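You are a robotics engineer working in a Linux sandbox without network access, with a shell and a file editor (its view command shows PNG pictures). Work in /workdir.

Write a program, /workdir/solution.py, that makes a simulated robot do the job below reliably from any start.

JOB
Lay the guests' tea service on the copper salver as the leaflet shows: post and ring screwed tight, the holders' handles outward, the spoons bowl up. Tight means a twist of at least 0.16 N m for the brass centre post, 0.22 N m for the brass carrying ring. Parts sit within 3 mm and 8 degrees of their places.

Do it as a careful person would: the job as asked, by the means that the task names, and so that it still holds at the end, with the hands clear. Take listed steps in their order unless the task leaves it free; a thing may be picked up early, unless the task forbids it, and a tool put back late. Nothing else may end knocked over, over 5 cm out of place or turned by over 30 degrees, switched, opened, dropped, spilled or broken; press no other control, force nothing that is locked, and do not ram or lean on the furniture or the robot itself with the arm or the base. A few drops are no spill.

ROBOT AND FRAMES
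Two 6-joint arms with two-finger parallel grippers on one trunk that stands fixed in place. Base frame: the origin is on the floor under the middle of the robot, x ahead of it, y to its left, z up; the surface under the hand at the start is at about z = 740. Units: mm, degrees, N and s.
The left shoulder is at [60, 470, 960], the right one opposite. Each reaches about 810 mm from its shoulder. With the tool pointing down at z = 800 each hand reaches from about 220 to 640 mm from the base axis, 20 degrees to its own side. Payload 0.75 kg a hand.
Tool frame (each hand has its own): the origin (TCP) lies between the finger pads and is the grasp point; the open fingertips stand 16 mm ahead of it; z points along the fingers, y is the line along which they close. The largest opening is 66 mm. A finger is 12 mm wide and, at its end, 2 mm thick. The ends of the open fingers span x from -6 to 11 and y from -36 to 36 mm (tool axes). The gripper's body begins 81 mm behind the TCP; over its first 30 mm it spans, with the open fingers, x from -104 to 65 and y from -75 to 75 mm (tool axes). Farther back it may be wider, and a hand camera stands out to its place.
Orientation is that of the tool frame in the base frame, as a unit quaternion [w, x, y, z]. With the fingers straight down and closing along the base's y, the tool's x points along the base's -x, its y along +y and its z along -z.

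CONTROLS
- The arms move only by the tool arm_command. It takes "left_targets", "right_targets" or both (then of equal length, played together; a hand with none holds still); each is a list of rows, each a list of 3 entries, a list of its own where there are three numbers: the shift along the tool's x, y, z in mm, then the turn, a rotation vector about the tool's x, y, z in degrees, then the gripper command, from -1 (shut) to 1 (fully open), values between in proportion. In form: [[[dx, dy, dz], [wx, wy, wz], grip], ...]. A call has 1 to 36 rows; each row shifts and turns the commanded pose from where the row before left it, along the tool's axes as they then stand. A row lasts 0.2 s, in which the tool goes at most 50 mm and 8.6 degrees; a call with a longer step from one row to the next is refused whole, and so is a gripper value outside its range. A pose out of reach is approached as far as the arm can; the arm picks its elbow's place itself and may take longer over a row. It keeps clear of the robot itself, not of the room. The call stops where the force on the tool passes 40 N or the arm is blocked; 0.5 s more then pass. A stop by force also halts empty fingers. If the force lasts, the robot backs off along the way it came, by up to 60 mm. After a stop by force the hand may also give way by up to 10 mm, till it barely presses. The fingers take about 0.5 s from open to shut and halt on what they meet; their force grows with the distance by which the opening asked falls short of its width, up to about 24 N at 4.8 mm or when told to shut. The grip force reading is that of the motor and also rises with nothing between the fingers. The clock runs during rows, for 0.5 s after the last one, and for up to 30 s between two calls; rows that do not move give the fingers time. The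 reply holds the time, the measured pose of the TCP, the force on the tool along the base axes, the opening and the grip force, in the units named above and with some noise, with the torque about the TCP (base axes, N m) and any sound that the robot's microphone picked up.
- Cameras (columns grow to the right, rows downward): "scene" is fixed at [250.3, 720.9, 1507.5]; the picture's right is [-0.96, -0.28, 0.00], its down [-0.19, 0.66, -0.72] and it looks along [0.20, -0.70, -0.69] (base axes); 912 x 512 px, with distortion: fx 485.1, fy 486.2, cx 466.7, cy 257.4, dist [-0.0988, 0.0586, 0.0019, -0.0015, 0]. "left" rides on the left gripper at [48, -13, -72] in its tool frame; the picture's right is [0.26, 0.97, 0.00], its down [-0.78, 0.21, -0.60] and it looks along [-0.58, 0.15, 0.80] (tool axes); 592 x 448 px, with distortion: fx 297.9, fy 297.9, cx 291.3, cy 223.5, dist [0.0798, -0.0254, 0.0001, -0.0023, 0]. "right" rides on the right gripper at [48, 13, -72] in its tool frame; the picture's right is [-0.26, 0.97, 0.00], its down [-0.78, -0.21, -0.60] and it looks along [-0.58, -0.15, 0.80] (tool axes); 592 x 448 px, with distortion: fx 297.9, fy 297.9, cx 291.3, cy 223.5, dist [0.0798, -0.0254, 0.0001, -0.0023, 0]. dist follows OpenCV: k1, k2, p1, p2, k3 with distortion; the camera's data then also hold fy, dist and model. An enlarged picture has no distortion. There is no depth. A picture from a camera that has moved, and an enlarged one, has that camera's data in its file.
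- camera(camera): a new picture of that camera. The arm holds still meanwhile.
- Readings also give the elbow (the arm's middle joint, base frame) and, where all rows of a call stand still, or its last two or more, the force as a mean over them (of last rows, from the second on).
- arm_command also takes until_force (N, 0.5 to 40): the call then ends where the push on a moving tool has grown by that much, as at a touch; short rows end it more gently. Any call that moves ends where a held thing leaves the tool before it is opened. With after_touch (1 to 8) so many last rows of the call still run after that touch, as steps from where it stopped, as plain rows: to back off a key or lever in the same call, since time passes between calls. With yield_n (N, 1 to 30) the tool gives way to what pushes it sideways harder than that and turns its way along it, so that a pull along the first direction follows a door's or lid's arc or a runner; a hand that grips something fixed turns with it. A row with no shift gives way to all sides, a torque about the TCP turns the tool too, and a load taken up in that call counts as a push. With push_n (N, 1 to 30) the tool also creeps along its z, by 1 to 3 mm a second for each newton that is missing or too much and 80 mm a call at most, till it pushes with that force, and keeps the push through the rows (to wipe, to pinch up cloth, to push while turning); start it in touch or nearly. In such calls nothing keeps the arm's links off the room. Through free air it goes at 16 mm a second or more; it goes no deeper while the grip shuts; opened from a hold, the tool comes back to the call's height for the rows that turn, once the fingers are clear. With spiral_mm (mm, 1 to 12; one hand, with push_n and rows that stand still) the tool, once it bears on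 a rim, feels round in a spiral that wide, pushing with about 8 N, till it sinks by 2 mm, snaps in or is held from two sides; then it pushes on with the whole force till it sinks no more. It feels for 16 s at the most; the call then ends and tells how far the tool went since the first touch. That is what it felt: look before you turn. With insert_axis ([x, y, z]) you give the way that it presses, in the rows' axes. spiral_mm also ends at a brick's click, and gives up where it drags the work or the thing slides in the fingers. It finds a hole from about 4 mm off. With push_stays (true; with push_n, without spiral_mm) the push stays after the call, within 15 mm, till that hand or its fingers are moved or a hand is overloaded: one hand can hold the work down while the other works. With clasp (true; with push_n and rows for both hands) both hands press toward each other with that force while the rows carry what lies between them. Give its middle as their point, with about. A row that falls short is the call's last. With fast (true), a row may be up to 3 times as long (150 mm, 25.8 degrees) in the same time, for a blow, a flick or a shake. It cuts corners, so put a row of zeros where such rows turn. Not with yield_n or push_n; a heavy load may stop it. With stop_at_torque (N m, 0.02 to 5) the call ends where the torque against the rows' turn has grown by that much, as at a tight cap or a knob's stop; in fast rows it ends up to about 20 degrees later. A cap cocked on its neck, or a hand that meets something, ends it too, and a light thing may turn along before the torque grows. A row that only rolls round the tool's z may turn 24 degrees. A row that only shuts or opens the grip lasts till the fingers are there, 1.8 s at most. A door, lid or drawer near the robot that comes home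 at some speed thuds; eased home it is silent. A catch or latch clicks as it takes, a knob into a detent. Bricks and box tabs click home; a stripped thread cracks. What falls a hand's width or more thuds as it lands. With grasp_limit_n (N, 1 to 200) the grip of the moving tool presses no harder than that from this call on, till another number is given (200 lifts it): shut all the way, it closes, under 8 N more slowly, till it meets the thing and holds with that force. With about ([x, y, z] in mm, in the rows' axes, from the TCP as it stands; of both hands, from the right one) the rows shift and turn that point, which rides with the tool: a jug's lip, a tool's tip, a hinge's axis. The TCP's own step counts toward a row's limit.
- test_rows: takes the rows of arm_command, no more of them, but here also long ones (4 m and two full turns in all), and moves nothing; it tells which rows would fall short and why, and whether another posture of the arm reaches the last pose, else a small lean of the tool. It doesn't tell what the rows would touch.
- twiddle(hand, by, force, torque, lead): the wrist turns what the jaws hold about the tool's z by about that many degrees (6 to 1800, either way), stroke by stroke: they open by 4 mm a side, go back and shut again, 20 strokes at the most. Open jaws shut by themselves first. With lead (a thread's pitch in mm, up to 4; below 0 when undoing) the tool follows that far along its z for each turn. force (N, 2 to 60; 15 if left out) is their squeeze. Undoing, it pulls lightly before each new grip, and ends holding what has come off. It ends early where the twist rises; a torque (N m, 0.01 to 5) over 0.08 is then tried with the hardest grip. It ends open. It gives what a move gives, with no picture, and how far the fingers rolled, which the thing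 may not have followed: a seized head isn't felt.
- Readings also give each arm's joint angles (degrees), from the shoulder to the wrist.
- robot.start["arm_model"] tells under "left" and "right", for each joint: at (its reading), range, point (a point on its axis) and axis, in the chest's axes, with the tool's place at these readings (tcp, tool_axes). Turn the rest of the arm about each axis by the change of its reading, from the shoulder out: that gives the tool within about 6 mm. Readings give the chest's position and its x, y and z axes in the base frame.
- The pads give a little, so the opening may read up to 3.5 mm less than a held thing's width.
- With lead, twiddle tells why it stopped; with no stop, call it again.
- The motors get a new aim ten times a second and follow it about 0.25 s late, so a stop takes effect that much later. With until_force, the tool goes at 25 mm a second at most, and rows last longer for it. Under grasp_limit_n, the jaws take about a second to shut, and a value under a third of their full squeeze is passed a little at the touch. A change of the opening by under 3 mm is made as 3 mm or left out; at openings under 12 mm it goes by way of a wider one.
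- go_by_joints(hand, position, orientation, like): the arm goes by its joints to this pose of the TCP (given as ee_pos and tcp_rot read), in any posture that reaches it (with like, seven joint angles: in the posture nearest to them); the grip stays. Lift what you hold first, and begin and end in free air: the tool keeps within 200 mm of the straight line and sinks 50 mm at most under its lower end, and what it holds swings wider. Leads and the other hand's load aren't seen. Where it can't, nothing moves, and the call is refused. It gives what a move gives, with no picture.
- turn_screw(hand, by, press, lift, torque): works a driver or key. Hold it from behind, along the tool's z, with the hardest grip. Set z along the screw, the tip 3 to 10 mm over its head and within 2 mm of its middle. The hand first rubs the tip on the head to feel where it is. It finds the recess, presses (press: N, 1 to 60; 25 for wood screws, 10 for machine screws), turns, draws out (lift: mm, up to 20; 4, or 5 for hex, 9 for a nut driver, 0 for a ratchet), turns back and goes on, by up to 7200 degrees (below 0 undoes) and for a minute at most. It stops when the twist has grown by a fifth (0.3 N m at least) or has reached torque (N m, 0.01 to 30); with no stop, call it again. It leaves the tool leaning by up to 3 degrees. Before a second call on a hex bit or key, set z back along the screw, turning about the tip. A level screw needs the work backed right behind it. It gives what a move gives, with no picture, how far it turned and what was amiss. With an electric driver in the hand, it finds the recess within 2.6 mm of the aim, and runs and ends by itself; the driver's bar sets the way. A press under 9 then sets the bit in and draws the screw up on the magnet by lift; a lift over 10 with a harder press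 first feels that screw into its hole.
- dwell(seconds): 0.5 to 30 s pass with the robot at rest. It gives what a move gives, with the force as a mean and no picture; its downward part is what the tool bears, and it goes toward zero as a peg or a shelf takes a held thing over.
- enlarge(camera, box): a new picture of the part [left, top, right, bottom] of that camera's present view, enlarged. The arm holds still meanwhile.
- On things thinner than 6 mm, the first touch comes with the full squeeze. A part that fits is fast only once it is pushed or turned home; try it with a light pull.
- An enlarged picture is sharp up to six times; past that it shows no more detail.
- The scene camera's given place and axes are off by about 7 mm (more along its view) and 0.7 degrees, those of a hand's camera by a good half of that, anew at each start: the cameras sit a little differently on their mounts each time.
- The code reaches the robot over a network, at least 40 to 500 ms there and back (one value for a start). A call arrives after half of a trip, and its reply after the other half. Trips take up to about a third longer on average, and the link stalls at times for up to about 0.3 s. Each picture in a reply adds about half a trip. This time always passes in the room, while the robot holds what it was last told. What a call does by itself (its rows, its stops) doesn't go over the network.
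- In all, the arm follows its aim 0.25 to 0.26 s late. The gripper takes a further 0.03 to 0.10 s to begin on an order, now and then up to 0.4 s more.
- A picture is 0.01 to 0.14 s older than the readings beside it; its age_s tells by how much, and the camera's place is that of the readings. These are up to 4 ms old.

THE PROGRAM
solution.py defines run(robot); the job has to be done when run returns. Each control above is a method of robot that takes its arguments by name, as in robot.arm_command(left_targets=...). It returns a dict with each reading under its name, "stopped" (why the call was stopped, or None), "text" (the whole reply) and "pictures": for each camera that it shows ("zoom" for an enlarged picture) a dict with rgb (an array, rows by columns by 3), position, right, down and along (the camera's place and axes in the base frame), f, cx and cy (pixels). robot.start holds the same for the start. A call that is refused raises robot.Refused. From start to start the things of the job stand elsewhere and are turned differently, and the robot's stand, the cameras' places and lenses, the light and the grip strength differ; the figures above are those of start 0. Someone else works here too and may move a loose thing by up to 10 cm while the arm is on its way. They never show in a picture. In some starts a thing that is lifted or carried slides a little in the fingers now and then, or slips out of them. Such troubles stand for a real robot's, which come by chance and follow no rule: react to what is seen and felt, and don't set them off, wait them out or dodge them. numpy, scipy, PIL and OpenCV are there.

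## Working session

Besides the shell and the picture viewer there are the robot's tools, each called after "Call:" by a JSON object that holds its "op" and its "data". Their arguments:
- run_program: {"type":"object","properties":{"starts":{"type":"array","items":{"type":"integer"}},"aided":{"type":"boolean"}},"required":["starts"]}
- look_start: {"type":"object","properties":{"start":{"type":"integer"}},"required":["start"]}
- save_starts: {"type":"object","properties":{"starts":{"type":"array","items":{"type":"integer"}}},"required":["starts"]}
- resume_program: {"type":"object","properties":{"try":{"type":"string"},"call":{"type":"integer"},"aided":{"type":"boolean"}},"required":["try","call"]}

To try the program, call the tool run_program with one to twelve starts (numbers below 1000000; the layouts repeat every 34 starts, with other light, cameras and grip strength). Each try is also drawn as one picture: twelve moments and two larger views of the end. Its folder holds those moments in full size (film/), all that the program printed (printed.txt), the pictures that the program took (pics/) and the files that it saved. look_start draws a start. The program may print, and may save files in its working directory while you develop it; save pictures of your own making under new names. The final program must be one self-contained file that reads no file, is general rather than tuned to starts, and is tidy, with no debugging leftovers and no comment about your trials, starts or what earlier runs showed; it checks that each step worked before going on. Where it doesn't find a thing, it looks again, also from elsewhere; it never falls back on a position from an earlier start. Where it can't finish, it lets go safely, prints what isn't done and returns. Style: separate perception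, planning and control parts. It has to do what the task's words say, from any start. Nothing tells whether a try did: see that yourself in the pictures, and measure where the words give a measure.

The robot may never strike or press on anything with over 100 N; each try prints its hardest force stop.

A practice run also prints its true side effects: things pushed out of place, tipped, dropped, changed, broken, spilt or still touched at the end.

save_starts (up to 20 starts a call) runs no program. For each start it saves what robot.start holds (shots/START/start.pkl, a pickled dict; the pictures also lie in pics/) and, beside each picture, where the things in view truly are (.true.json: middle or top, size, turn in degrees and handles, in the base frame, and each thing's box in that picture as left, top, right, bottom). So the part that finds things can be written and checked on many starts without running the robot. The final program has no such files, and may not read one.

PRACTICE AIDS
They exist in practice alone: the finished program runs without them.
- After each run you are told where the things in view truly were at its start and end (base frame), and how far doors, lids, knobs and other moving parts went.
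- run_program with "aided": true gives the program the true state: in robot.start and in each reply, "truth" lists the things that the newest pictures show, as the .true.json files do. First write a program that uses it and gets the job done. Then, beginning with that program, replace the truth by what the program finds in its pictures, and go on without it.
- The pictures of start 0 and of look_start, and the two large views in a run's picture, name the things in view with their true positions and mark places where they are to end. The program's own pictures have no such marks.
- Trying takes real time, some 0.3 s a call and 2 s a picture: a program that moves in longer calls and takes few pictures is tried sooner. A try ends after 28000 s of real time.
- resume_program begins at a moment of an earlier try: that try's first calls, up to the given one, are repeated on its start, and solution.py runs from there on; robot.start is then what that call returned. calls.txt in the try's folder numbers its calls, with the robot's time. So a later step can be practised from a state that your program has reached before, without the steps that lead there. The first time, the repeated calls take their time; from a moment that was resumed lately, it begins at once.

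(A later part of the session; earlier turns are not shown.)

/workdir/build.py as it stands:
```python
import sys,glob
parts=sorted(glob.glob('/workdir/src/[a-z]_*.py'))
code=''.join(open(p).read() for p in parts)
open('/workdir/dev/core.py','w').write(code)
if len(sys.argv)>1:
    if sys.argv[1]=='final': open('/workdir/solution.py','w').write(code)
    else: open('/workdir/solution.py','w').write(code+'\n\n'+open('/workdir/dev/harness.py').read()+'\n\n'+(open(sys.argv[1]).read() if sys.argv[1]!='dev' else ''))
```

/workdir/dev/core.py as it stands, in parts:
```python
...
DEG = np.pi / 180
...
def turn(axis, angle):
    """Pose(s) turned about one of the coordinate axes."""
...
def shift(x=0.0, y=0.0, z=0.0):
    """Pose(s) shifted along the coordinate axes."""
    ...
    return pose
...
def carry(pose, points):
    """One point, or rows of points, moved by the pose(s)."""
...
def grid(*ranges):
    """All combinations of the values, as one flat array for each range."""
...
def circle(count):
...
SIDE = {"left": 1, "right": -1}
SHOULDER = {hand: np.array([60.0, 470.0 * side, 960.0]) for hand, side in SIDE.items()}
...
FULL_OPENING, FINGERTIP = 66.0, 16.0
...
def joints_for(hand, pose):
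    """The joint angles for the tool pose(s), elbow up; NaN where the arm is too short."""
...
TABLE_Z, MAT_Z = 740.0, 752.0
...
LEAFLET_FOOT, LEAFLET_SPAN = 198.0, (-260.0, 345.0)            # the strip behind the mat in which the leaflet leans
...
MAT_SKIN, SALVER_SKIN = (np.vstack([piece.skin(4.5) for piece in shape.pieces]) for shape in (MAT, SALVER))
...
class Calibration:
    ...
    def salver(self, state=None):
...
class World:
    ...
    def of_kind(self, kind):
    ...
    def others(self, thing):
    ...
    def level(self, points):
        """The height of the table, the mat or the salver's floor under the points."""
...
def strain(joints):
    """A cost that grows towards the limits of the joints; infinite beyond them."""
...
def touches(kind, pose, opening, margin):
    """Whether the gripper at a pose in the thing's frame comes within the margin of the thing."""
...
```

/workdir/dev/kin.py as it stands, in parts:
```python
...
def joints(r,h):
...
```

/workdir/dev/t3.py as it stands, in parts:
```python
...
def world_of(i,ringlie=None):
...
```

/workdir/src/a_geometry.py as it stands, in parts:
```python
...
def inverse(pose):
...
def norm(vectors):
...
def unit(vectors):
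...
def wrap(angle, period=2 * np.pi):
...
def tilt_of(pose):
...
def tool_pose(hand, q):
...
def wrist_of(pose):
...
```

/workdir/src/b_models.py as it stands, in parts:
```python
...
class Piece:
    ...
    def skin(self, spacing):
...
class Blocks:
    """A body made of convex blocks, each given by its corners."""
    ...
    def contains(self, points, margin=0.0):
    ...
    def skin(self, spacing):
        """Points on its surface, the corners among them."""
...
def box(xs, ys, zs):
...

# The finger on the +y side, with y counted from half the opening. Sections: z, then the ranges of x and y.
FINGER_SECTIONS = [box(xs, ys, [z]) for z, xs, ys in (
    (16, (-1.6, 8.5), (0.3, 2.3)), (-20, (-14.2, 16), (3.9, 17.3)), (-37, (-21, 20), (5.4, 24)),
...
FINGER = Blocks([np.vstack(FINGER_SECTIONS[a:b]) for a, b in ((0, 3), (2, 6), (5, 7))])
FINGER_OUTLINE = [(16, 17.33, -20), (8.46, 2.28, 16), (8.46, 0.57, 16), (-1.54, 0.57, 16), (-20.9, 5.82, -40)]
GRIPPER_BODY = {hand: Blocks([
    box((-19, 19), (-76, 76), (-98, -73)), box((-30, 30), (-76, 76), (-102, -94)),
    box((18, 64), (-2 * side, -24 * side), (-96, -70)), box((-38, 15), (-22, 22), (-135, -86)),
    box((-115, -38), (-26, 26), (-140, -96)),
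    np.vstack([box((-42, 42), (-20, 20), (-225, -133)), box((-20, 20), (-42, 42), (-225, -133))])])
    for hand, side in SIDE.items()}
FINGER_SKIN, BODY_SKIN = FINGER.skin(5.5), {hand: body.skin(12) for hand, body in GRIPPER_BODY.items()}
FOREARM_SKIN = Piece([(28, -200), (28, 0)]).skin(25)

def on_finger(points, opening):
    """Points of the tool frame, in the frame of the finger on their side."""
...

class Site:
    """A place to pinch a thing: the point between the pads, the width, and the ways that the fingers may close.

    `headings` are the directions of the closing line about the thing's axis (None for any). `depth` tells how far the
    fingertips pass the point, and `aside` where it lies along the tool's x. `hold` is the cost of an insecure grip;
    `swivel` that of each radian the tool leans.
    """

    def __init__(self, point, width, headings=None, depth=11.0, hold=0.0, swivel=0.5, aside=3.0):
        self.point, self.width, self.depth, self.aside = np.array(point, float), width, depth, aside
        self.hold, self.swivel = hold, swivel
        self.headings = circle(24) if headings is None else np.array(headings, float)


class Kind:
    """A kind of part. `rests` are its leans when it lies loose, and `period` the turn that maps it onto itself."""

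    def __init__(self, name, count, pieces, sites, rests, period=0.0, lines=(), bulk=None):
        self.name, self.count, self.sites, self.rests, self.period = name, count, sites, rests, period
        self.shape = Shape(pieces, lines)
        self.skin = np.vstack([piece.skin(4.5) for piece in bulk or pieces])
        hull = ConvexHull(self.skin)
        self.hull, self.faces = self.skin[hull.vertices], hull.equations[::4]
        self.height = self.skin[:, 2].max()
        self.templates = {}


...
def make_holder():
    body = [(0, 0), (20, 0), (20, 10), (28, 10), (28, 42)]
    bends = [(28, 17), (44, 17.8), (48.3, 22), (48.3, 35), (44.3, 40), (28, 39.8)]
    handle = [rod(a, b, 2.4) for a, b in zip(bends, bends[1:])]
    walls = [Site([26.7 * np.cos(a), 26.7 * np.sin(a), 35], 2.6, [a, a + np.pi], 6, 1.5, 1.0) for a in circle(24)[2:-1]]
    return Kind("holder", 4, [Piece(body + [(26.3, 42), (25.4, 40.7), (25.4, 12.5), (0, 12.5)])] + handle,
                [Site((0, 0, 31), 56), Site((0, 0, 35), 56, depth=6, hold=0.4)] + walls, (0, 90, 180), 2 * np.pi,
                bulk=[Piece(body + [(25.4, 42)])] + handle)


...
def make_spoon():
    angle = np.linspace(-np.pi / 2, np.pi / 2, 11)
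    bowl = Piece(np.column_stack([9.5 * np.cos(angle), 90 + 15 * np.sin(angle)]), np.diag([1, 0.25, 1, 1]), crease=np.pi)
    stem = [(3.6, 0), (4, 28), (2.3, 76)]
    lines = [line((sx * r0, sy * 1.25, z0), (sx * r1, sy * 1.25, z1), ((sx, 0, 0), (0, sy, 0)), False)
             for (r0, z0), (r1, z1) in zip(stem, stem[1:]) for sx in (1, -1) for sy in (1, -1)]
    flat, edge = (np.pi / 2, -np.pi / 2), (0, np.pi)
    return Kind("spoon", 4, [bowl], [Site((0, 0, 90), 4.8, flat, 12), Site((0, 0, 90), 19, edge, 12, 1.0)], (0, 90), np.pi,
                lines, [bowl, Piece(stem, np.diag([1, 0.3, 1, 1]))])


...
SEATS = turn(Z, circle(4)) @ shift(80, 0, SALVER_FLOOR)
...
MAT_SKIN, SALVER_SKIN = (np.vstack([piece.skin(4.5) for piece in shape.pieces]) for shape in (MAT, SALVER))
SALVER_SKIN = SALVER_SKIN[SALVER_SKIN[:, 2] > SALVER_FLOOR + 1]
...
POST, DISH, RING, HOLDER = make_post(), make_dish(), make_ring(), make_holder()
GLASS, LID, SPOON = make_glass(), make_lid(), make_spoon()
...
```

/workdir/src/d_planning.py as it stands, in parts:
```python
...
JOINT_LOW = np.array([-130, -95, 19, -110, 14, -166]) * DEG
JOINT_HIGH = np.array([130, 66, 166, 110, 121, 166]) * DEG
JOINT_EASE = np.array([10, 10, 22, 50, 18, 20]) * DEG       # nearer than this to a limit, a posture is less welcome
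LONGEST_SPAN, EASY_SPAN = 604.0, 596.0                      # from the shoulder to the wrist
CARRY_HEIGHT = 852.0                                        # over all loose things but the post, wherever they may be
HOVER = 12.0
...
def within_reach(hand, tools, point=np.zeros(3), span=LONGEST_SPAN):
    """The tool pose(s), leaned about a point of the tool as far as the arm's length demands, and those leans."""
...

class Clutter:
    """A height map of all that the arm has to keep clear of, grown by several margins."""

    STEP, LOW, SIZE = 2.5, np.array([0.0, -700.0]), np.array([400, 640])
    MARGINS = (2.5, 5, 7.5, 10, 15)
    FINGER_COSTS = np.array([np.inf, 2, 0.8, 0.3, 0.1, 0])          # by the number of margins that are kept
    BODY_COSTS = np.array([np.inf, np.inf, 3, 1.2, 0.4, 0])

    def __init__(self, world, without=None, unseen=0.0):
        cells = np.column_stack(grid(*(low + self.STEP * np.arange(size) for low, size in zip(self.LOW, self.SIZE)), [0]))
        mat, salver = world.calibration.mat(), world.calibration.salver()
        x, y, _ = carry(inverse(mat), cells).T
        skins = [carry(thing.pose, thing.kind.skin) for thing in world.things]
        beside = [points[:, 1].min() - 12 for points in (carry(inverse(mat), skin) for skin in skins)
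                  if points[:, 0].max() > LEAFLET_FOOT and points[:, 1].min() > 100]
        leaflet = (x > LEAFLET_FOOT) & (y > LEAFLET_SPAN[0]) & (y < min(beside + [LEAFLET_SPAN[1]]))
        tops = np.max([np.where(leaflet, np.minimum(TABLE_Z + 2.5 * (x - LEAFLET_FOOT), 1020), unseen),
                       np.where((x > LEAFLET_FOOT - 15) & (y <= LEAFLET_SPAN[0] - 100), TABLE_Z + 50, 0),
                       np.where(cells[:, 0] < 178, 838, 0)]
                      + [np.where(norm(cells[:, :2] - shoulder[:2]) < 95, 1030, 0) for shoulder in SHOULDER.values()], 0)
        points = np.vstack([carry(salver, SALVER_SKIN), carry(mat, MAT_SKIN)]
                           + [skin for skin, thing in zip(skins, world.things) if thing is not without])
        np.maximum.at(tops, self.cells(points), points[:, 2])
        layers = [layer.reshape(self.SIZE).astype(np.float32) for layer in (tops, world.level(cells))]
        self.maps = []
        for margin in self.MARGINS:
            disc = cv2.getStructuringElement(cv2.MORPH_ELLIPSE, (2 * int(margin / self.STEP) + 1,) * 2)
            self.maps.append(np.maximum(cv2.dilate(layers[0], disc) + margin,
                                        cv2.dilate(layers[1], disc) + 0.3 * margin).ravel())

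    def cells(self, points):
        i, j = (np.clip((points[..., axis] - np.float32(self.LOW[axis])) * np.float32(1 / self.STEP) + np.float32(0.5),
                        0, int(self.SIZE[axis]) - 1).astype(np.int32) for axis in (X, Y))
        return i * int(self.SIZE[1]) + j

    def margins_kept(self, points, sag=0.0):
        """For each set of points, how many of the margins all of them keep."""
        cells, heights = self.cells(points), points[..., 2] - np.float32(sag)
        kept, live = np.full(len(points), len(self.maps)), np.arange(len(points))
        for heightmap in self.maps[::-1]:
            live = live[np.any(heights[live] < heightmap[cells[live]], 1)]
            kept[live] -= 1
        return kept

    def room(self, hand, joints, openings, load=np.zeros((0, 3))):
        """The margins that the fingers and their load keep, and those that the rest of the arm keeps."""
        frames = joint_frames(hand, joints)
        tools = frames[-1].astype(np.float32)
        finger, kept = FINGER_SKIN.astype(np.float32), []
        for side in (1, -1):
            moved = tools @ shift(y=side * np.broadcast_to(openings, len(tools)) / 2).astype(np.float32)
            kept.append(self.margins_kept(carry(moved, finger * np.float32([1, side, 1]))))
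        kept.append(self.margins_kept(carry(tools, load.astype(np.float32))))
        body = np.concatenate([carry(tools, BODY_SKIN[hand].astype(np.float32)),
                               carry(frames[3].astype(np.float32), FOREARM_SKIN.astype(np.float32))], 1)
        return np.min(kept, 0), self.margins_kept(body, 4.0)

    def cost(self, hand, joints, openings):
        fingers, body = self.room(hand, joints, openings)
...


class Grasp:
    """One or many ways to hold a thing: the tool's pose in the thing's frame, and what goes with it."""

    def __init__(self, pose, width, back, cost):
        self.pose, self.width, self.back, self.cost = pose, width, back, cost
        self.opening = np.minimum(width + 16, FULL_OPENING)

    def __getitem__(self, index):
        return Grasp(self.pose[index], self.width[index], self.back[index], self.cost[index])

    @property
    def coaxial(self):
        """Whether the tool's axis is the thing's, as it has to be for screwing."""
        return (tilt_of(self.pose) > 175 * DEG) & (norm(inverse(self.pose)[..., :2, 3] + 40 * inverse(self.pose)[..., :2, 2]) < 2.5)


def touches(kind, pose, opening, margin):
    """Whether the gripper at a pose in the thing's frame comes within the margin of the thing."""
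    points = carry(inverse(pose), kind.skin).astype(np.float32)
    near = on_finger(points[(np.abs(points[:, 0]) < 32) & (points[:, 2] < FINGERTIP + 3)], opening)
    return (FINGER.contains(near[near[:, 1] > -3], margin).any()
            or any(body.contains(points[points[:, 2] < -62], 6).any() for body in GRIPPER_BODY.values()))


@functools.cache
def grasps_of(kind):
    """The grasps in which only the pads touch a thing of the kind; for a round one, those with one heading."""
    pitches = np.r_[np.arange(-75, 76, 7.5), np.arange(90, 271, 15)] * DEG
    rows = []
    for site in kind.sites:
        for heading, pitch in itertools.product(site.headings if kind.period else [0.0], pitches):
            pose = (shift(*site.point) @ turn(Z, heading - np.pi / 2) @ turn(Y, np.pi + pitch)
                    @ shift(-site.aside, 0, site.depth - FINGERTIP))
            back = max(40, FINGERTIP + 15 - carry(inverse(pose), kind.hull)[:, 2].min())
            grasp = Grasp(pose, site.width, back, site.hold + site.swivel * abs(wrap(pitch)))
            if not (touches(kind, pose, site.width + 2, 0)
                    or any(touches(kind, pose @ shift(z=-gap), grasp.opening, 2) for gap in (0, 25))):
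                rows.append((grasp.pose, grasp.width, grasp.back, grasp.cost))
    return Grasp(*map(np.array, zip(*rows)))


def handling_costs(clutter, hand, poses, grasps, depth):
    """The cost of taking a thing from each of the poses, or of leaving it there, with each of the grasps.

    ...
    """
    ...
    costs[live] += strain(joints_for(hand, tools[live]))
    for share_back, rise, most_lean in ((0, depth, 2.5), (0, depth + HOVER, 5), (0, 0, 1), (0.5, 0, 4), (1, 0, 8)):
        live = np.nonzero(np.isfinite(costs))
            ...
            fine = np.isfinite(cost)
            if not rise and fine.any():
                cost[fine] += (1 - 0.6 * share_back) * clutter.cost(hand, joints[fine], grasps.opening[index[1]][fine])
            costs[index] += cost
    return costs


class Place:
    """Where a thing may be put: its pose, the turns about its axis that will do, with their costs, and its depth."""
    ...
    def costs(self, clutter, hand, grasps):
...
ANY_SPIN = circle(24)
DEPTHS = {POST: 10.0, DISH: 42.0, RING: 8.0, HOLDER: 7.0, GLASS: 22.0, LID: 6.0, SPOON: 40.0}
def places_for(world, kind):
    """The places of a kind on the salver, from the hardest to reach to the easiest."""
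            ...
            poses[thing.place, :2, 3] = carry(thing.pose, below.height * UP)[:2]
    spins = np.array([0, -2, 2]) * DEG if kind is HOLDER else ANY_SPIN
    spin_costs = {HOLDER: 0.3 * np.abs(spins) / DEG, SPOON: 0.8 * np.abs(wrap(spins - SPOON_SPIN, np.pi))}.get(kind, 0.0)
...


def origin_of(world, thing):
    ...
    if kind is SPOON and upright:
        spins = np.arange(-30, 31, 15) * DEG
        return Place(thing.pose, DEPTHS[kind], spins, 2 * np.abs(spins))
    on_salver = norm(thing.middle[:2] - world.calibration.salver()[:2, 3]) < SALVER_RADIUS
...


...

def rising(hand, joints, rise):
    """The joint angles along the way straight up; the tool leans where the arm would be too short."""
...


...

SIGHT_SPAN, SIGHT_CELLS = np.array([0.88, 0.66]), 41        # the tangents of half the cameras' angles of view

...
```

View /workdir/v/m.png

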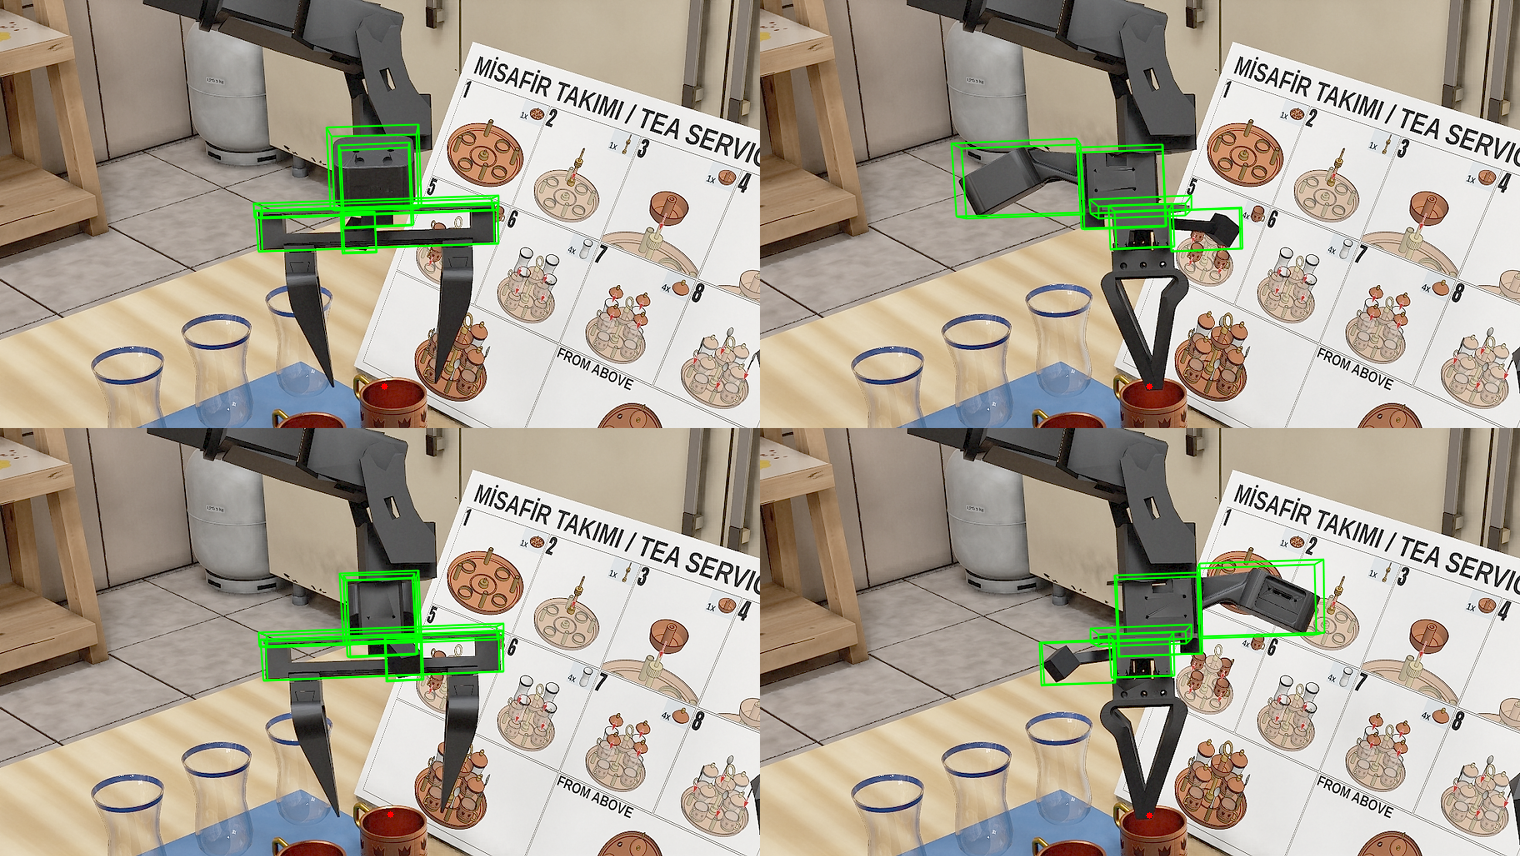

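```bash
cd /workdir && python3 - <<'E'
p='/workdir/src/b_models.py'; s=open(p).read()
a=s.index('GRIPPER_BODY = {hand'); b=s.index('FINGER_SKIN,')
s=s[:a]+'''GRIPPER_BODY = {hand: Blocks([
    box((-18, 18), (-75, 75), (-98, -74)), box((-30, 30), (-75, 75), (-101, -95)), box((-38, 15), (-22, 22), (-135, -88)),
    box((18, 45), (-9 * side, -18 * side), (-89, -81)),
    np.array([(x, y * side, z) for x, z in ((54, -69), (65, -81), (52, -93), (41, -80)) for y in (-4, -24)]),
    np.array([(x, y, z) for x, z in ((-101, -95), (-111, -117), (-76, -139), (-38, -139), (-38, -116)) for y in (-23, 23)]),
    np.vstack([box((-42, 42), (-20, 20), (-225, -133)), box((-20, 20), (-42, 42), (-225, -133))])])
    for hand, side in SIDE.items()}
'''+s[b:]
open(p,'w').write(s)
E
python3 build.py; cd dev; cat > t4.py <<'E'
from t3 import *
from core import touches
def search(sx,sy,kind,seat,zs,rolls=(0,),up=0,ringyaw=None,others=()):
    S=shift(sx,sy,752)
    obs=[carry(S,SALVER_SKIN),carry(S@shift(z=12),POST.skin),carry(S@shift(z=94),DISH.skin)]+[carry(S@shift(z=128)@turn(Z,a),RING.skin) for a in (circle(12) if ringyaw is None else [ringyaw])]
    obs+=[carry(S@SEATS[i]@shift(z=z),k.skin) for k,i,z in others]
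    tree=cKDTree(np.vstack(obs)); P=S@SEATS[seat]@shift(z=zs+up); res=[]
    for hand in SIDE:
      B=GRIPPER_BODY[hand].skin(7)
      for si,site in enumerate(kind.sites):
        hs=site.headings if len(site.headings)<24 else circle(72)
        h,p,r=grid(hs,np.arange(-75,76,2.5)*DEG,np.array(rolls)*DEG)
        G=shift(*site.point)@turn(Z,h-np.pi/2)@turn(Y,np.pi+p)@shift(-site.aside,0,site.depth-16)
        R=shift(*site.point)@turn(Z,h-np.pi/2)@turn(X,r)@turn(Z,np.pi/2-h)@shift(*-site.point)
        T=P@R@G; q=joints_for(hand,T); op=min(66,site.width+10)
        F=np.vstack([(FINGER_SKIN+[0,op/2,0])*[1,s,1] for s in (1,-1)])
        for i in np.flatnonzero(np.isfinite(strain(q))):
            pts=carry(T[i],np.vstack([B,F])[::4]); d=min(tree.query(pts,distance_upper_bound=30)[0].min(),pts[:,2].min()-756)
            if d<4 or touches(kind,G[i],site.width+2,0) or touches(kind,G[i],op,1.5): continue
            pts=carry(T[i],np.vstack([B,F])); d=min(tree.query(pts,distance_upper_bound=30)[0].min(),pts[:,2].min()-756)
            res.append((round(d,1),hand[0],si,round(h[i]/DEG),round(p[i]/DEG),round(r[i]/DEG),round(q[i,2]/DEG)))
    res.sort(reverse=True); seen=set(); out=[]
    for r in res:
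        k=(r[1],r[2],r[3]//20,r[4]//15)
        if k not in seen: seen.add(k); out.append(r)
    return out[:7]
HOLDER.sites.insert(0,Site((0,0,38),56,depth=5))
for sx,sy in ((485,70),(535,170),(435,20),(485,120)):
    print(sx,sy,'holder',search(sx,sy,HOLDER,0,0),flush=True)
    print('   up4',search(sx,sy,HOLDER,0,0,up=4),flush=True)
    print('   glass',search(sx,sy,GLASS,0,12.5,others=[(HOLDER,i,0) for i in range(4)]),flush=True)
E
timeout 570 python3 t4.py
```

```text
485 70 holder [(np.float64(6.6), 'l', 1, 15, -68, 0, 75)]
   up4 [(np.float64(6.2), 'l', 1, 15, -70, 0, 76), (np.float64(4.3), 'l', 5, 60, -15, 0, 37), (np.float64(4.2), 'l', 5, 60, -18, 0, 43), (np.float64(3.5), 'l', 3, 30, -20, 0, 35)]
   glass [(np.float64(12.6), 'l', 1, 355, -72, 0, 53), (np.float64(12.3), 'l', 1, 175, 63, 0, 53), (np.float64(11.8), 'l', 1, 0, -75, 0, 61), (np.float64(11.6), 'l', 1, 170, 55, 0, 43), (np.float64(10.6), 'l', 1, 350, -58, 0, 43), (np.float64(9.4), 'l', 1, 180, 65, 0, 61), (np.float64(4.8), 'l', 0, 50, -15, 0, 26)]
535 170 holder [(np.float64(6.6), 'l', 1, 15, -68, 0, 70), (np.float64(2.3), 'l', 5, 60, -12, 0, 37), (np.float64(1.5), 'l', 7, 90, -7, 0, 30), (np.float64(0.6), 'l', 0, 20, -72, 0, 77)]
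   up4 [(np.float64(6.2), 'l', 1, 15, -70, 0, 70), (np.float64(5.5), 'l', 5, 60, -12, 0, 36), (np.float64(4.7), 'l', 3, 30, -18, 0, 31), (np.float64(4.2), 'l', 5, 60, -18, 0, 49), (np.float64(1.5), 'l', 7, 90, -7, 0, 29), (np.float64(0.9), 'l', 1, 20, -70, 0, 75)]
   glass [(np.float64(14.1), 'l', 0, 265, 10, 0, 23), (np.float64(12.4), 'l', 0, 110, -18, 0, 27), (np.float64(10.1), 'l', 0, 255, 10, 0, 26), (np.float64(9.6), 'l', 1, 0, -70, 0, 51), (np.float64(9.4), 'l', 1, 180, 65, 0, 51), (np.float64(7.9), 'l', 0, 280, 12, 0, 25), (np.float64(5.9), 'l', 0, 270, 15, 0, 38)]
435 20 holder [(np.float64(6.6), 'r', 1, 165, -68, 0, 74), (np.float64(5.1), 'l', 6, 255, 10, 0, 34), (np.float64(5.1), 'l', 1, 15, -65, 0, 81), (np.float64(2.3), 'l', 5, 60, -12, 0, 34)]
   up4 [(np.float64(5.5), 'l', 5, 60, -12, 0, 34), (np.float64(4.7), 'l', 3, 30, -18, 0, 36), (np.float64(4.2), 'l', 5, 60, -18, 0, 47), (np.float64(4.1), 'l', 6, 255, 10, 0, 34), (np.float64(3.9), 'l', 3, 210, 15, 0, 34)]
   glass [(np.float64(12.9), 'r', 1, 185, -75, 0, 55), (np.float64(12.9), 'l', 1, 355, -75, 0, 64), (np.float64(12.3), 'r', 1, 5, 63, 0, 54), (np.float64(12.3), 'l', 1, 175, 63, 0, 64), (np.float64(11.9), 'r', 1, 10, 58, 0, 44), (np.float64(11.9), 'l', 1, 170, 58, 0, 56), (np.float64(11.8), 'l', 1, 0, -75, 0, 70)]
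485 120 holder [(np.float64(15.9), 'l', 11, 150, 32, 0, 38), (np.float64(13.0), 'l', 11, 330, -35, 0, 38), (np.float64(10.9), 'l', 11, 150, 28, 0, 39), (np.float64(7.7), 'l', 11, 330, -30, 0, 39), (np.float64(6.6), 'l', 1, 15, -68, 0, 82), (np.float64(5.3), 'l', 6, 255, 5, 0, 40), (np.float64(5.2), 'l', 5, 60, -7, 0, 38)]
   up4 [(np.float64(14.8), 'l', 11, 150, 32, 0, 38), (np.float64(14.4), 'l', 11, 330, -38, 0, 37), (np.float64(10.0), 'l', 11, 150, 28, 0, 39), (np.float64(8.2), 'l', 9, 120, 2, 0, 30), (np.float64(6.7), 'l', 11, 330, -30, 0, 39), (np.float64(6.5), 'l', 3, 30, -12, 0, 37), (np.float64(6.2), 'l', 1, 15, -70, 0, 82)]
   glass [(np.float64(18.6), 'l', 0, 255, 5, 0, 24), (np.float64(18.3), 'l', 0, 260, 5, 0, 23), (np.float64(16.7), 'l', 0, 115, -12, 0, 25), (np.float64(16.0), 'l', 0, 280, 7, 0, 26), (np.float64(13.9), 'l', 0, 115, -18, 0, 35), (np.float64(12.9), 'l', 1, 355, -75, 0, 61), (np.float64(12.3), 'l', 1, 175, 63, 0, 61)]
```

```bash
cd /workdir && python3 - <<'E'
p='/workdir/src/b_models.py'; s=open(p).read()
a=s.index('class Site:'); b=s.index('class Kind:')
s=s[:a]+'''class Site:
    """A place to pinch a thing: the point between the pads, the width, and the ways that the fingers may close.

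    `headings` are the directions of the closing line about the thing's axis. `depth` tells how far the fingertips pass
    the point, and `aside` where it lies along the tool's x. `hold` is the cost of an insecure grip, and `swivel` that of
    each radian the tool leans. The grip may come out wider by `slack`, as on a curved wall.
    """

    def __init__(self, point, width, headings=(0.0,), depth=11.0, hold=0.0, swivel=0.5, aside=3.0, slack=0.0):
        self.point, self.width, self.headings, self.depth = np.array(point, float), width, headings, depth
        self.hold, self.swivel, self.aside, self.slack = hold, swivel, aside, slack


'''+s[b:]
s=s.replace('''        self.skin = np.vstack([piece.skin(4.5) for piece in bulk or pieces])
''','''        self.skin, self.fine_skin = (np.vstack([piece.skin(step) for piece in bulk or pieces]) for step in (4.5, 1.8))
''')
s=s.replace('''    walls = [Site([26.7 * np.cos(a), 26.7 * np.sin(a), 35], 2.6, [a, a + np.pi], 6, 1.5, 1.0) for a in circle(24)[2:-1]]
''','''    walls = [Site([26.7 * np.cos(a), 26.7 * np.sin(a), 37], 2.6, [a, a + np.pi], 6, 1.5, 1.0, slack=4.5)
             for a in circle(36)[9:28]]
''').replace("[Site((0, 0, 31), 56), Site((0, 0, 35), 56, depth=6, hold=0.4)] + walls","[Site((0, 0, 31), 56, circle(24)), Site((0, 0, 36), 56, circle(24), 6, 0.4)] + walls")
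s=s.replace('''    flat, edge = (np.pi / 2, -np.pi / 2), (0, np.pi)
    return Kind("spoon", 4, [bowl], [Site((0, 0, 90), 4.8, flat, 12), Site((0, 0, 90), 19, edge, 12, 1.0)], (0, 90), np.pi,
                lines,''','''    sites = [Site((0, 0, 90), 4.8, (np.pi / 2, -np.pi / 2), 10), Site((0, 0, 90), 19, (0, np.pi), 2, 6.0)]
    return Kind("spoon", 4, [bowl], sites, (0, 90), np.pi,
                lines,''')
open(p,'w').write(s)
p='/workdir/src/d_planning.py'; s=open(p).read()
a=s.index('class Grasp:'); b=s.index('def handling_costs')
s=s[:a]+'''class Grasp:
    """One or many ways to hold a thing: the tool's pose in the thing's frame, and what goes with it.

    The fingers come from `back` behind it with that `opening`, and close to the `width`.
    """

    def __init__(self, pose, width, opening, back, cost):
        self.pose, self.width, self.opening, self.back, self.cost = map(np.asarray, (pose, width, opening, back, cost))

    def __getitem__(self, index):
        return Grasp(self.pose[index], self.width[index], self.opening[index], self.back[index], self.cost[index])

    @property
    def coaxial(self):
        """Whether the tool's axis is the thing's, as it has to be for screwing."""
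        point, along = self.pose[..., :3, 3], self.pose[..., :3, 2]
        return (along[..., 2] < -np.cos(6 * DEG)) & (norm(point[..., :2] + 4 * along[..., :2]) < 2.5)


def pinch(points, opening):
    """How wide the fingers stand when they have closed on points of the tool's frame, and where their middle is."""
    low, high, face = (np.interp(-points[:, 2], -FINGER_FACE[:, 0], FINGER_FACE[:, i]) for i in (1, 2, 3))
    caught = (points[:, 2] < FINGERTIP) & (points[:, 0] > low) & (points[:, 0] < high) & (np.abs(points[:, 1]) < opening / 2 + face)
    one, other = (np.max(side * points[caught, 1] - face[caught], initial=-opening) for side in (1, -1))
    return one + other, (one - other) / 2


def touches(kind, pose, opening, margin):
    """Whether the gripper at a pose in the thing's frame comes within the margin of the thing."""
    points = carry(inverse(pose), kind.skin).astype(np.float32)
    near = on_finger(points[(np.abs(points[:, 0]) < 32) & (points[:, 2] < FINGERTIP + 3)], opening)
    return (FINGER.contains(near[near[:, 1] > -3], margin).any()
            or any(body.contains(points[points[:, 2] < -62], 6).any() for body in GRIPPER_BODY.values()))


@functools.cache
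def grasps_of(kind):
    """The grasps in which only the pads touch a thing of the kind; for a round one, those with one heading."""
    pitches = np.r_[np.arange(-75, 76, 7.5), np.arange(90, 271, 15)] * DEG
    rows = []
    for site in kind.sites:
        opening = min(site.width + site.slack + 16, FULL_OPENING) if kind is not SPOON else 32.0
        nearby = kind.fine_skin[norm(kind.fine_skin - site.point) < opening / 2 + 35]
        for heading, pitch in itertools.product(site.headings, pitches):
            poses = (shift(*site.point) @ turn(Z, heading - np.pi / 2) @ shift(np.arange(-6, 7, 2) if site.slack else [0])
                     @ turn(Y, np.pi + pitch) @ shift(-site.aside, 0, site.depth - FINGERTIP))
            (width, middle), pose = min(((pinch(carry(inverse(pose), nearby), opening), pose) for pose in poses),
                                        key=lambda option: option[0][0])
            pose = pose @ shift(y=middle * (site.slack > 0))
            if width < site.width + site.slack + 0.5 and not any(touches(kind, pose @ shift(z=-gap), opening, 2) for gap in (0, 25)):
                back = max(40, FINGERTIP + 15 - carry(inverse(pose), kind.hull)[:, 2].min())
                rows.append((pose, max(width, site.width), opening, back, site.hold + site.swivel * abs(wrap(pitch))))
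    return Grasp(*zip(*rows))


'''+s[b:]
s=s.replace('''        spins = np.arange(-30, 31, 15) * DEG
        return Place(thing.pose, DEPTHS[kind], spins, 2 * np.abs(spins))''','''        spins = np.arange(-75, 91, 15) * DEG
        return Place(thing.pose, DEPTHS[kind], spins, 1.5 * spins ** 2)''')
s=s.replace("spins = np.array([0, -2, 2]) * DEG if kind is HOLDER else ANY_SPIN","spins = np.array([0, -2, 2]) * DEG if kind is HOLDER else circle(24 if kind.period else 72)")
open(p,'w').write(s)
p='/workdir/src/b_models.py'; s=open(p).read()
a=s.index('# The finger on the +y side'); b=s.index('FINGER_OUTLINE =')
s=s[:a]+'''# The finger on the +y side, with y counted from half the opening. Sections: z, least and most x, least and most y.
FINGER_SECTIONS = np.array([(16, -1.6, 8.5, 0.3, 2.3), (-20, -14.2, 16, 3.9, 17.3), (-37, -21, 20, 5.4, 24),
                            (-45, -28, 28, 6, 26), (-55, -29, 29, 7, 26), (-60, -21, 21, 7, 26), (-75, -20, 20, 7, 26)])
FINGER = Blocks([np.vstack([box(row[1:3], row[3:], row[:1]) for row in FINGER_SECTIONS[a:b]])
                 for a, b in ((0, 3), (2, 6), (5, 7))])
'''+s[b:]
open(p,'w').write(s)
p='/workdir/src/d_planning.py'; s=open(p).read()
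s=s.replace('FINGER_FACE','FINGER_SECTIONS'); open(p,'w').write(s)
E
python3 build.py; cd dev; cat > t5.py <<'E'
from t3 import *
t=time.time(); G=grasps_of(HOLDER); print(len(G.width),time.time()-t)
for i in (0,15,23,1,18):
    w=world_of(i); S=w.calibration.salver()
    for k,z in ((POST,12),(DISH,94),(RING,128)): w.of_kind(k)[0].pose=S@shift(z=z)
    cl=Clutter(w); pl=places_for(w,HOLDER)[0]
    for hand in SIDE:
        c=pl.costs(cl,hand,G)[0]+G.cost
        for j in np.argsort(c)[:4]:
            if np.isfinite(c[j]):
                q=joints_for(hand,pl.pose@G.pose[j])[None]; p=G.pose[j]
                print(i,pl.name,hand,round(c[j],1),'w',G.width[j].round(1),'at',round(np.arctan2(p[1,1],p[0,1])/DEG),'pitch',round(180-tilt_of(p)/DEG),p[:3,3].round(),cl.room(hand,q,G.opening[j]),(q[0]/DEG).round())
E
python3 t5.py
```

```text
1600 1.5808990001678467
18 0 left 3.5 w 2.6 at 130 pitch 15 [-15.  23.  46.] (array([3]), array([4])) [-36.  63.  36. -15.  85. -74.]
18 0 left 3.5 w 2.6 at 140 pitch 22 [-18.  21.  45.] (array([2]), array([4])) [-33.  61.  43. -23.  80. -79.]
18 0 left 4.7 w 2.6 at -40 pitch 38 [-21.  17.  47.] (array([2]), array([5])) [-29.  65.  39. -37.  85. 107.]
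18 0 left 5.0 w 2.6 at 140 pitch 38 [-18.  19.  43.] (array([2]), array([5])) [-29.  66.  38. -37.  86. -73.]
```

```bash
cd /workdir && python3 - <<'E'
p='/workdir/src/d_planning.py'; s=open(p).read()
a=s.index('class Clutter:'); b=s.index('    def room(')
s=s[:a]+'''class Clutter:
    """All that the arm has to keep clear of: a height map grown by several margins, and the column on the salver.

    The column's dish overhangs, so it is kept as a table of distances by radius and height instead.
    """

    STEP, LOW, SIZE = 2.5, np.array([0.0, -700.0]), np.array([400, 640])
    MARGINS = (2.5, 5, 7.5, 10, 15)
    FINGER_COSTS = np.array([np.inf, 2, 0.8, 0.3, 0.1, 0])          # by the number of margins that are kept
    BODY_COSTS = np.array([np.inf, np.inf, 3, 1.2, 0.4, 0])

    def __init__(self, world, without=None, unseen=0.0):
        mat, salver = world.calibration.mat(), world.calibration.salver()
        column = [thing for thing in world.others(without) if thing.place is not None and thing.kind in (POST, DISH, RING)]
        self.axis, free = salver[:3, 3].astype(np.float32), np.ones((64, 220), np.uint8)
        for thing in column:
            free[self.column_cells(carry(thing.pose, thing.kind.fine_skin))] = 0
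        self.column = cv2.distanceTransform(free, cv2.DIST_L2, 5)
        cells = np.column_stack(grid(*(low + self.STEP * np.arange(size) for low, size in zip(self.LOW, self.SIZE)), [0]))
        tops = np.maximum(self.surroundings(world, cells), unseen)
        points = np.vstack([carry(salver, SALVER_SKIN), carry(mat, MAT_SKIN)] + [
            carry(thing.pose, thing.kind.skin) for thing in world.others(without) if thing not in column])
        np.maximum.at(tops, self.cells(points), points[:, 2])
        tops, ground = (layer.reshape(self.SIZE).astype(np.float32) for layer in (tops, world.level(cells)))
        self.maps = []
        for margin in self.MARGINS:
            disc = cv2.getStructuringElement(cv2.MORPH_ELLIPSE, (2 * int(margin / self.STEP) + 1,) * 2)
            self.maps.append(np.maximum(cv2.dilate(tops, disc) + margin, cv2.dilate(ground, disc) + 0.3 * margin).ravel())

    @staticmethod
    def surroundings(world, cells):
        """The heights of the robot's own stand, of the leaflet, and of what else may stand behind the mat."""
        back = inverse(world.calibration.mat())
        x, y, _ = carry(back, cells).T
        beside = [points[:, 1].min() - 12 for points in (carry(back @ thing.pose, thing.kind.hull) for thing in world.things)
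                  if points[:, 0].max() > LEAFLET_FOOT and points[:, 1].min() > 100]
        leaflet = (x > LEAFLET_FOOT) & (y > LEAFLET_SPAN[0]) & (y < min(beside + [LEAFLET_SPAN[1]]))
        return np.max([np.where(leaflet, np.minimum(TABLE_Z + 2.5 * (x - LEAFLET_FOOT), 1020), 0),
                       np.where((x > LEAFLET_FOOT - 15) & (y <= LEAFLET_SPAN[0] - 100), TABLE_Z + 50, 0),
                       np.where(cells[:, 0] < 178, 838, 0)]
                      + [np.where(norm(cells[:, :2] - shoulder[:2]) < 95, 1030, 0) for shoulder in SHOULDER.values()], 0)

    def cells(self, points):
        i, j = (np.clip((points[..., axis] - np.float32(self.LOW[axis])) * np.float32(1 / self.STEP) + np.float32(0.5),
                        0, int(self.SIZE[axis]) - 1).astype(np.int32) for axis in (X, Y))
        return i * int(self.SIZE[1]) + j

    def column_cells(self, points):
        x, y, z = (points[..., axis] - self.axis[axis] for axis in (X, Y, Z))
        return np.minimum(np.sqrt(x * x + y * y) + 0.5, 63).astype(np.int32), np.clip(z + 0.5, 0, 219).astype(np.int32)

    def margins_kept(self, points, sag=0.0):
        """For each set of points, how many of the margins all of them keep."""
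        cells, heights = self.cells(points), points[..., 2] - np.float32(sag)
        kept, live = np.full(len(points), len(self.maps)), np.arange(len(points))
        for heightmap in self.maps[::-1]:
            live = live[np.any(heights[live] < heightmap[cells[live]], 1)]
            kept[live] -= 1
        gap = self.column[self.column_cells(points[kept > 0])].min(1, initial=99)
        kept[kept > 0] = np.minimum(kept[kept > 0], np.searchsorted(self.MARGINS, gap - 1))
        return kept

'''+s[b:]
s=s.replace("self.margins_kept(body, 4.0)","self.margins_kept(body, 3.0)")
s=s.replace("for share_back, rise, most_lean in ((0, depth, 2.5), (0, depth + HOVER, 5), (0, 0, 1), (0.5, 0, 4), (1, 0, 8)):",
"for share_back, rise, most_lean in ((0, 0, 1), (0, depth, 2.5), (0, depth + HOVER, 5), (0.5, 0, 4), (1, 0, 8)):")
s=s.replace('''            if not rise and fine.any():
                cost[fine] += (1 - 0.6 * share_back) * clutter.cost(hand, joints[fine], grasps.opening[index[1]][fine])
''','''            if (rise != depth or not rise) and fine.any():
                cost[fine] += (0.4 if share_back or rise else 1) * clutter.cost(hand, joints[fine], grasps.opening[index[1]][fine])
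''')
a=s.index('def rising('); b=s.index('SIGHT_SPAN, SIGHT')
s=s[:a]+'''def rising(hand, joints, lift):
    """The joint angles along a straight lift; the tool leans where the arm would be too short."""
    start = tool_pose(hand, joints)
    span = np.linspace(max(norm(wrist_of(start) - SHOULDER[hand]), EASY_SPAN), EASY_SPAN, 12)
    tools = within_reach(hand, shift(*np.linspace(np.zeros(3), lift, 12).T) @ start, span=span)[0]
    way = np.unwrap(np.vstack([joints, joints_for(hand, tools)[1:]]), axis=0)
    way = way[:np.argmax(np.r_[np.isnan(way).any(1), True])]
    return np.clip(way, np.minimum(JOINT_LOW, joints), np.maximum(JOINT_HIGH, joints))


def plan_route(clutter, hand, start, goal, opening, load=np.zeros((0, 3)), lowest=CARRY_HEIGHT):
    """Legs of joint angles from start to goal: up, across and down, as low as is free; None if no height is."""
    def kept(leg):
        return np.minimum(*clutter.room(hand, leg, opening, load))

    def way_up(joints, height):
        tool = tool_pose(hand, joints)
        rise = max(0, height - carry(tool, np.vstack([[0, opening / 2, FINGERTIP], [0, -opening / 2, FINGERTIP], load]))[:, 2].min())
        drifts = np.zeros(2), 0.3 * unit(tool[:2, 3] - clutter.axis[:2]), -0.6 * tool[:2, 2]
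        ways = [rising(hand, joints, rise * np.r_[drift, 1]) for drift in drifts]
        way, margins = max(((way, kept(way)) for way in ways), key=lambda option: (option[1].min(), option[1].mean()))
        return way if margins.min() >= min(margins[0], 3) else None

    for height in np.arange(lowest, 1130, 22):
        up, down = way_up(start, height), way_up(goal, height)
        if up is not None and down is not None:
            across = np.linspace(up[-1], down[-1], int(np.abs(down[-1] - up[-1]).max() / (1.5 * DEG)) + 3)
            if kept(across).min() == len(clutter.MARGINS):
                return [up, across, down[::-1]]
    return None


'''+s[b:]
open(p,'w').write(s)
E
python3 build.py; cd dev; sed -i 's/w.of_kind(k)\[0\].pose=S@shift(z=z)/w.of_kind(k)[0].pose=S@shift(z=z); w.of_kind(k)[0].place=0/' t5.py; python3 t5.py
```

```text
1600 1.6130220890045166
23 0 left 3.4 w 4.5 at 160 pitch 45 [-22.  12.  42.] (array([3]), array([5])) [-32.  61.  51. -49.  66. -82.]
23 0 left 3.5 w 5.4 at -20 pitch 52 [-23.   8.  45.] (array([4]), array([5])) [-31.  63.  51. -58.  67. 104.]
1 0 left 3.4 w 4.5 at 160 pitch 45 [-22.  12.  42.] (array([3]), array([5])) [-21.  61.  51. -47.  74. -75.]
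1 0 left 3.6 w 5.4 at -20 pitch 52 [-23.   8.  45.] (array([4]), array([5])) [-20.  63.  50. -55.  76. 109.]
1 0 left 4.6 w 2.6 at -30 pitch 38 [-23.  13.  47.] (array([3]), array([5])) [-23.  66.  38. -37.  84. 104.]
1 0 left 4.8 w 2.6 at 150 pitch 30 [-21.  16.  44.] (array([2]), array([5])) [-25.  64.  39. -30.  82. -79.]
18 0 left 2.5 w 2.6 at 140 pitch 22 [-18.  21.  45.] (array([4]), array([5])) [-33.  61.  43. -23.  80. -79.]
18 0 left 2.5 w 2.6 at 150 pitch 38 [-21.  15.  43.] (array([4]), array([5])) [-29.  59.  52. -39.  74. -77.]
18 0 left 2.8 w 2.6 at -30 pitch 45 [-23.  12.  46.] (array([4]), array([5])) [-28.  60.  52. -47.  76. 107.]
18 0 left 2.8 w 5.4 at -20 pitch 52 [-23.   8.  45.] (array([4]), array([5])) [-27.  57.  63. -59.  67. 111.]
```

```bash
cd /workdir/dev; cat > t5.py <<'E'
from t3 import *
G=grasps_of(HOLDER)
for i in (0,15):
    w=world_of(i); S=w.calibration.salver()
    for k,z in ((POST,12),(DISH,94),(RING,128)): w.of_kind(k)[0].pose=S@shift(z=z); w.of_kind(k)[0].place=0
    cl=Clutter(w); pl=places_for(w,HOLDER)[0]; hand='left'
    c=pl.costs(cl,hand,G)[0]+G.cost
    for j in range(len(c)):
        p=G.pose[j]; at=round(np.arctan2(p[1,1],p[0,1])/DEG); pitch=round(180-tilt_of(p)/DEG)
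        if G.width[j]<10 and at%180 in(160,170,0,10) and 40<pitch<70 and p[1,2]<0:
            q=joints_for(hand,pl.pose@p)[None]
            if np.isfinite(q).all(): print(i,round(c[j],1),'w',G.width[j].round(1),'at',at,'pitch',pitch,p[:3,3].round(),cl.room(hand,q,G.opening[j]),(q[0]/DEG).round())
E
python3 t5.py
```

```text
0 inf w 4.5 at 160 pitch 45 [-22.  12.  42.] (array([3]), array([5])) [-26.  68.  38. -47.  75. -83.]
0 inf w 5.4 at -20 pitch 52 [-23.   8.  45.] (array([4]), array([5])) [-24.  69.  38. -54.  76. 101.]
0 inf w 2.6 at -20 pitch 45 [-25.   8.  46.] (array([1]), array([5])) [-26.  67.  39. -47.  75.  97.]
0 inf w 5.2 at 170 pitch 45 [-24.   7.  42.] (array([0]), array([3])) [-27.  60.  53. -50.  62. -84.]
0 inf w 4.9 at -10 pitch 52 [-24.   4.  45.] (array([1]), array([5])) [-25.  61.  54. -59.  63. 103.]
0 inf w 2.6 at -10 pitch 45 [-26.   4.  46.] (array([0]), array([4])) [-27.  60.  53. -50.  62.  95.]
0 inf w 4.7 at 180 pitch 45 [-25.   3.  42.] (array([0]), array([1])) [-28.  55.  63. -53.  51. -87.]
0 inf w 4.6 at 0 pitch 52 [-25.   0.  45.] (array([0]), array([4])) [-27.  56.  66. -65.  52. 103.]
0 inf w 2.6 at 0 pitch 45 [-26.  -1.  46.] (array([0]), array([0])) [-28.  55.  63. -53.  51.  92.]
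0 inf w 4.3 at -170 pitch 45 [-25.  -1.  42.] (array([0]), array([0])) [-30.  52.  71. -57.  40. -90.]
0 inf w 5.3 at 10 pitch 52 [-24.  -4.  45.] (array([0]), array([0])) [-29.  52.  74. -72.  41. 104.]
0 inf w 2.6 at 10 pitch 45 [-26.  -6.  46.] (array([0]), array([0])) [-30.  51.  70. -56.  40.  88.]
15 inf w 4.5 at 160 pitch 45 [-22.  12.  42.] (array([3]), array([5])) [-15.  74.  24. -45.  87. -80.]
15 inf w 5.4 at -20 pitch 52 [-23.   8.  45.] (array([4]), array([5])) [-14.  79.  19. -52.  91. 100.]
15 inf w 2.6 at -20 pitch 45 [-25.   8.  46.] (array([1]), array([5])) [-15.  72.  27. -45.  86. 100.]
15 inf w 5.2 at 170 pitch 45 [-24.   7.  42.] (array([0]), array([3])) [-15.  63.  47. -48.  72. -79.]
15 inf w 4.9 at -10 pitch 52 [-24.   4.  45.] (array([1]), array([5])) [-14.  65.  47. -55.  74. 105.]
15 inf w 2.6 at -10 pitch 45 [-26.   4.  46.] (array([0]), array([4])) [-16.  62.  48. -48.  72. 101.]
15 inf w 4.7 at 180 pitch 45 [-25.   3.  42.] (array([0]), array([1])) [-16.  57.  59. -51.  60. -81.]
15 inf w 4.6 at 0 pitch 52 [-25.   0.  45.] (array([0]), array([4])) [-15.  58.  61. -60.  62. 106.]
15 inf w 2.6 at 0 pitch 45 [-26.  -1.  46.] (array([0]), array([0])) [-17.  57.  60. -51.  60.  98.]
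15 inf w 4.3 at -170 pitch 45 [-25.  -1.  42.] (array([0]), array([0])) [-18.  53.  69. -55.  50. -84.]
15 inf w 5.3 at 10 pitch 52 [-24.  -4.  45.] (array([0]), array([0])) [-16.  53.  71. -67.  51. 107.]
15 inf w 2.6 at 10 pitch 45 [-26.  -6.  46.] (array([0]), array([0])) [-18.  52.  69. -55.  50.  96.]
```

```bash
cd /workdir && python3 - <<'E'
p='/workdir/src/b_models.py'; s=open(p).read()
s=s.replace('''    walls = [Site([26.7 * np.cos(a), 26.7 * np.sin(a), 37], 2.6, [a, a + np.pi], 6, 1.5, 1.0, slack=4.5)
             for a in circle(36)[9:28]]''','''    walls = [Site([26.7 * np.cos(a), 26.7 * np.sin(a), z], 2.6, [a, a + np.pi], 6, hold, 1.0, slack=4.5)
             for a in circle(48)[16:33] for z, hold in ((37, 1.5), (40, 2.0))]''')
open(p,'w').write(s)
p='/workdir/src/d_planning.py'; s=open(p).read()
s=s.replace("[130, 66, 166","[130, 68, 166").replace("np.array([10, 10, 22,","np.array([10, 6, 22,")
s=s.replace("opening = min(site.width + site.slack + 16, FULL_OPENING) if kind is not SPOON else 32.0","opening = min(site.width + (14 if site.slack else 16), FULL_OPENING) if kind is not SPOON else 32.0")
open(p,'w').write(s)
E
python3 build.py; cd dev; sed -i 's/if G.width\[j\]<10 and.*$/if np.isfinite(c[j]):/; s/for i in (0,15)/for i in (0,15,23)/' t5.py; python3 t5.py
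```

```text
0 5.1 w 2.6 at 158 pitch 38 [-22.  16.  46.] (array([3]), array([5])) [-27.  68.  33. -38.  78. -87.]
0 4.8 w 2.6 at -15 pitch 52 [-25.   7.  48.] (array([2]), array([5])) [-25.  64.  48. -57.  69. 102.]
23 4.6 w 2.6 at 150 pitch 30 [-21.  16.  44.] (array([3]), array([5])) [-36.  67.  33. -30.  79. -90.]
23 4.1 w 2.6 at 150 pitch 38 [-21.  15.  43.] (array([4]), array([5])) [-34.  68.  34. -38.  79. -86.]
23 4.2 w 2.6 at -30 pitch 38 [-23.  13.  47.] (array([3]), array([5])) [-34.  67.  34. -38.  78.  94.]
23 4.1 w 2.6 at 150 pitch 30 [-21.  18.  47.] (array([3]), array([5])) [-35.  66.  33. -30.  79. -90.]
23 4.2 w 2.6 at 150 pitch 38 [-20.  19.  46.] (array([4]), array([5])) [-33.  67.  35. -38.  79. -85.]
23 4.1 w 2.6 at -30 pitch 38 [-22.  15.  50.] (array([4]), array([5])) [-34.  67.  34. -38.  79.  94.]
23 6.9 w 2.6 at -30 pitch 30 [-22.  16.  50.] (array([1]), array([4])) [-36.  66.  33. -30.  79.  90.]
23 3.8 w 2.6 at 158 pitch 38 [-23.  12.  43.] (array([2]), array([5])) [-34.  62.  46. -40.  69. -88.]
23 3.0 w 2.6 at -23 pitch 45 [-25.   9.  46.] (array([3]), array([5])) [-33.  62.  48. -48.  69.  98.]
23 3.3 w 2.6 at 158 pitch 38 [-22.  16.  46.] (array([3]), array([5])) [-34.  61.  47. -40.  69. -88.]
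23 3.1 w 2.6 at 158 pitch 45 [-23.  13.  45.] (array([4]), array([5])) [-32.  62.  48. -48.  69. -82.]
23 3.3 w 2.6 at -23 pitch 52 [-24.  10.  48.] (array([4]), array([5])) [-31.  64.  49. -57.  70. 104.]
23 3.5 w 2.6 at -23 pitch 45 [-24.  11.  49.] (array([3]), array([5])) [-32.  62.  48. -48.  69.  98.]
23 4.6 w 2.6 at -15 pitch 52 [-25.   7.  48.] (array([2]), array([5])) [-32.  59.  59. -60.  61. 104.]
```

```bash
cd /workdir && python3 - <<'E'
p='/workdir/src/b_models.py'; s=open(p).read()
s=s.replace("[Site((0, 0, 31), 56, circle(24)), Site((0, 0, 36), 56, circle(24), 6, 0.4)] + walls","[Site((0, 0, 31), 56, circle(24)), Site((0, 0, 36), 56, circle(24), 6, 0.4), Site((0, 0, 29), 56, circle(72), 6, 0.6)]")
open(p,'w').write(s)
p='/workdir/src/d_planning.py'; s=open(p).read()
s=s.replace("np.arange(-75, 76, 7.5)","np.arange(-75, 76, 5)")
open(p,'w').write(s)
E
python3 build.py; cd dev; sed -i 's/for i in (0,15,23)/for i in (0,15,23,1)/' t5.py; python3 t5.py | sort -k1,1n -k2,2n | awk '{c[$1]++; if (c[$1]<7) print}'
```

```text
(no output)
```

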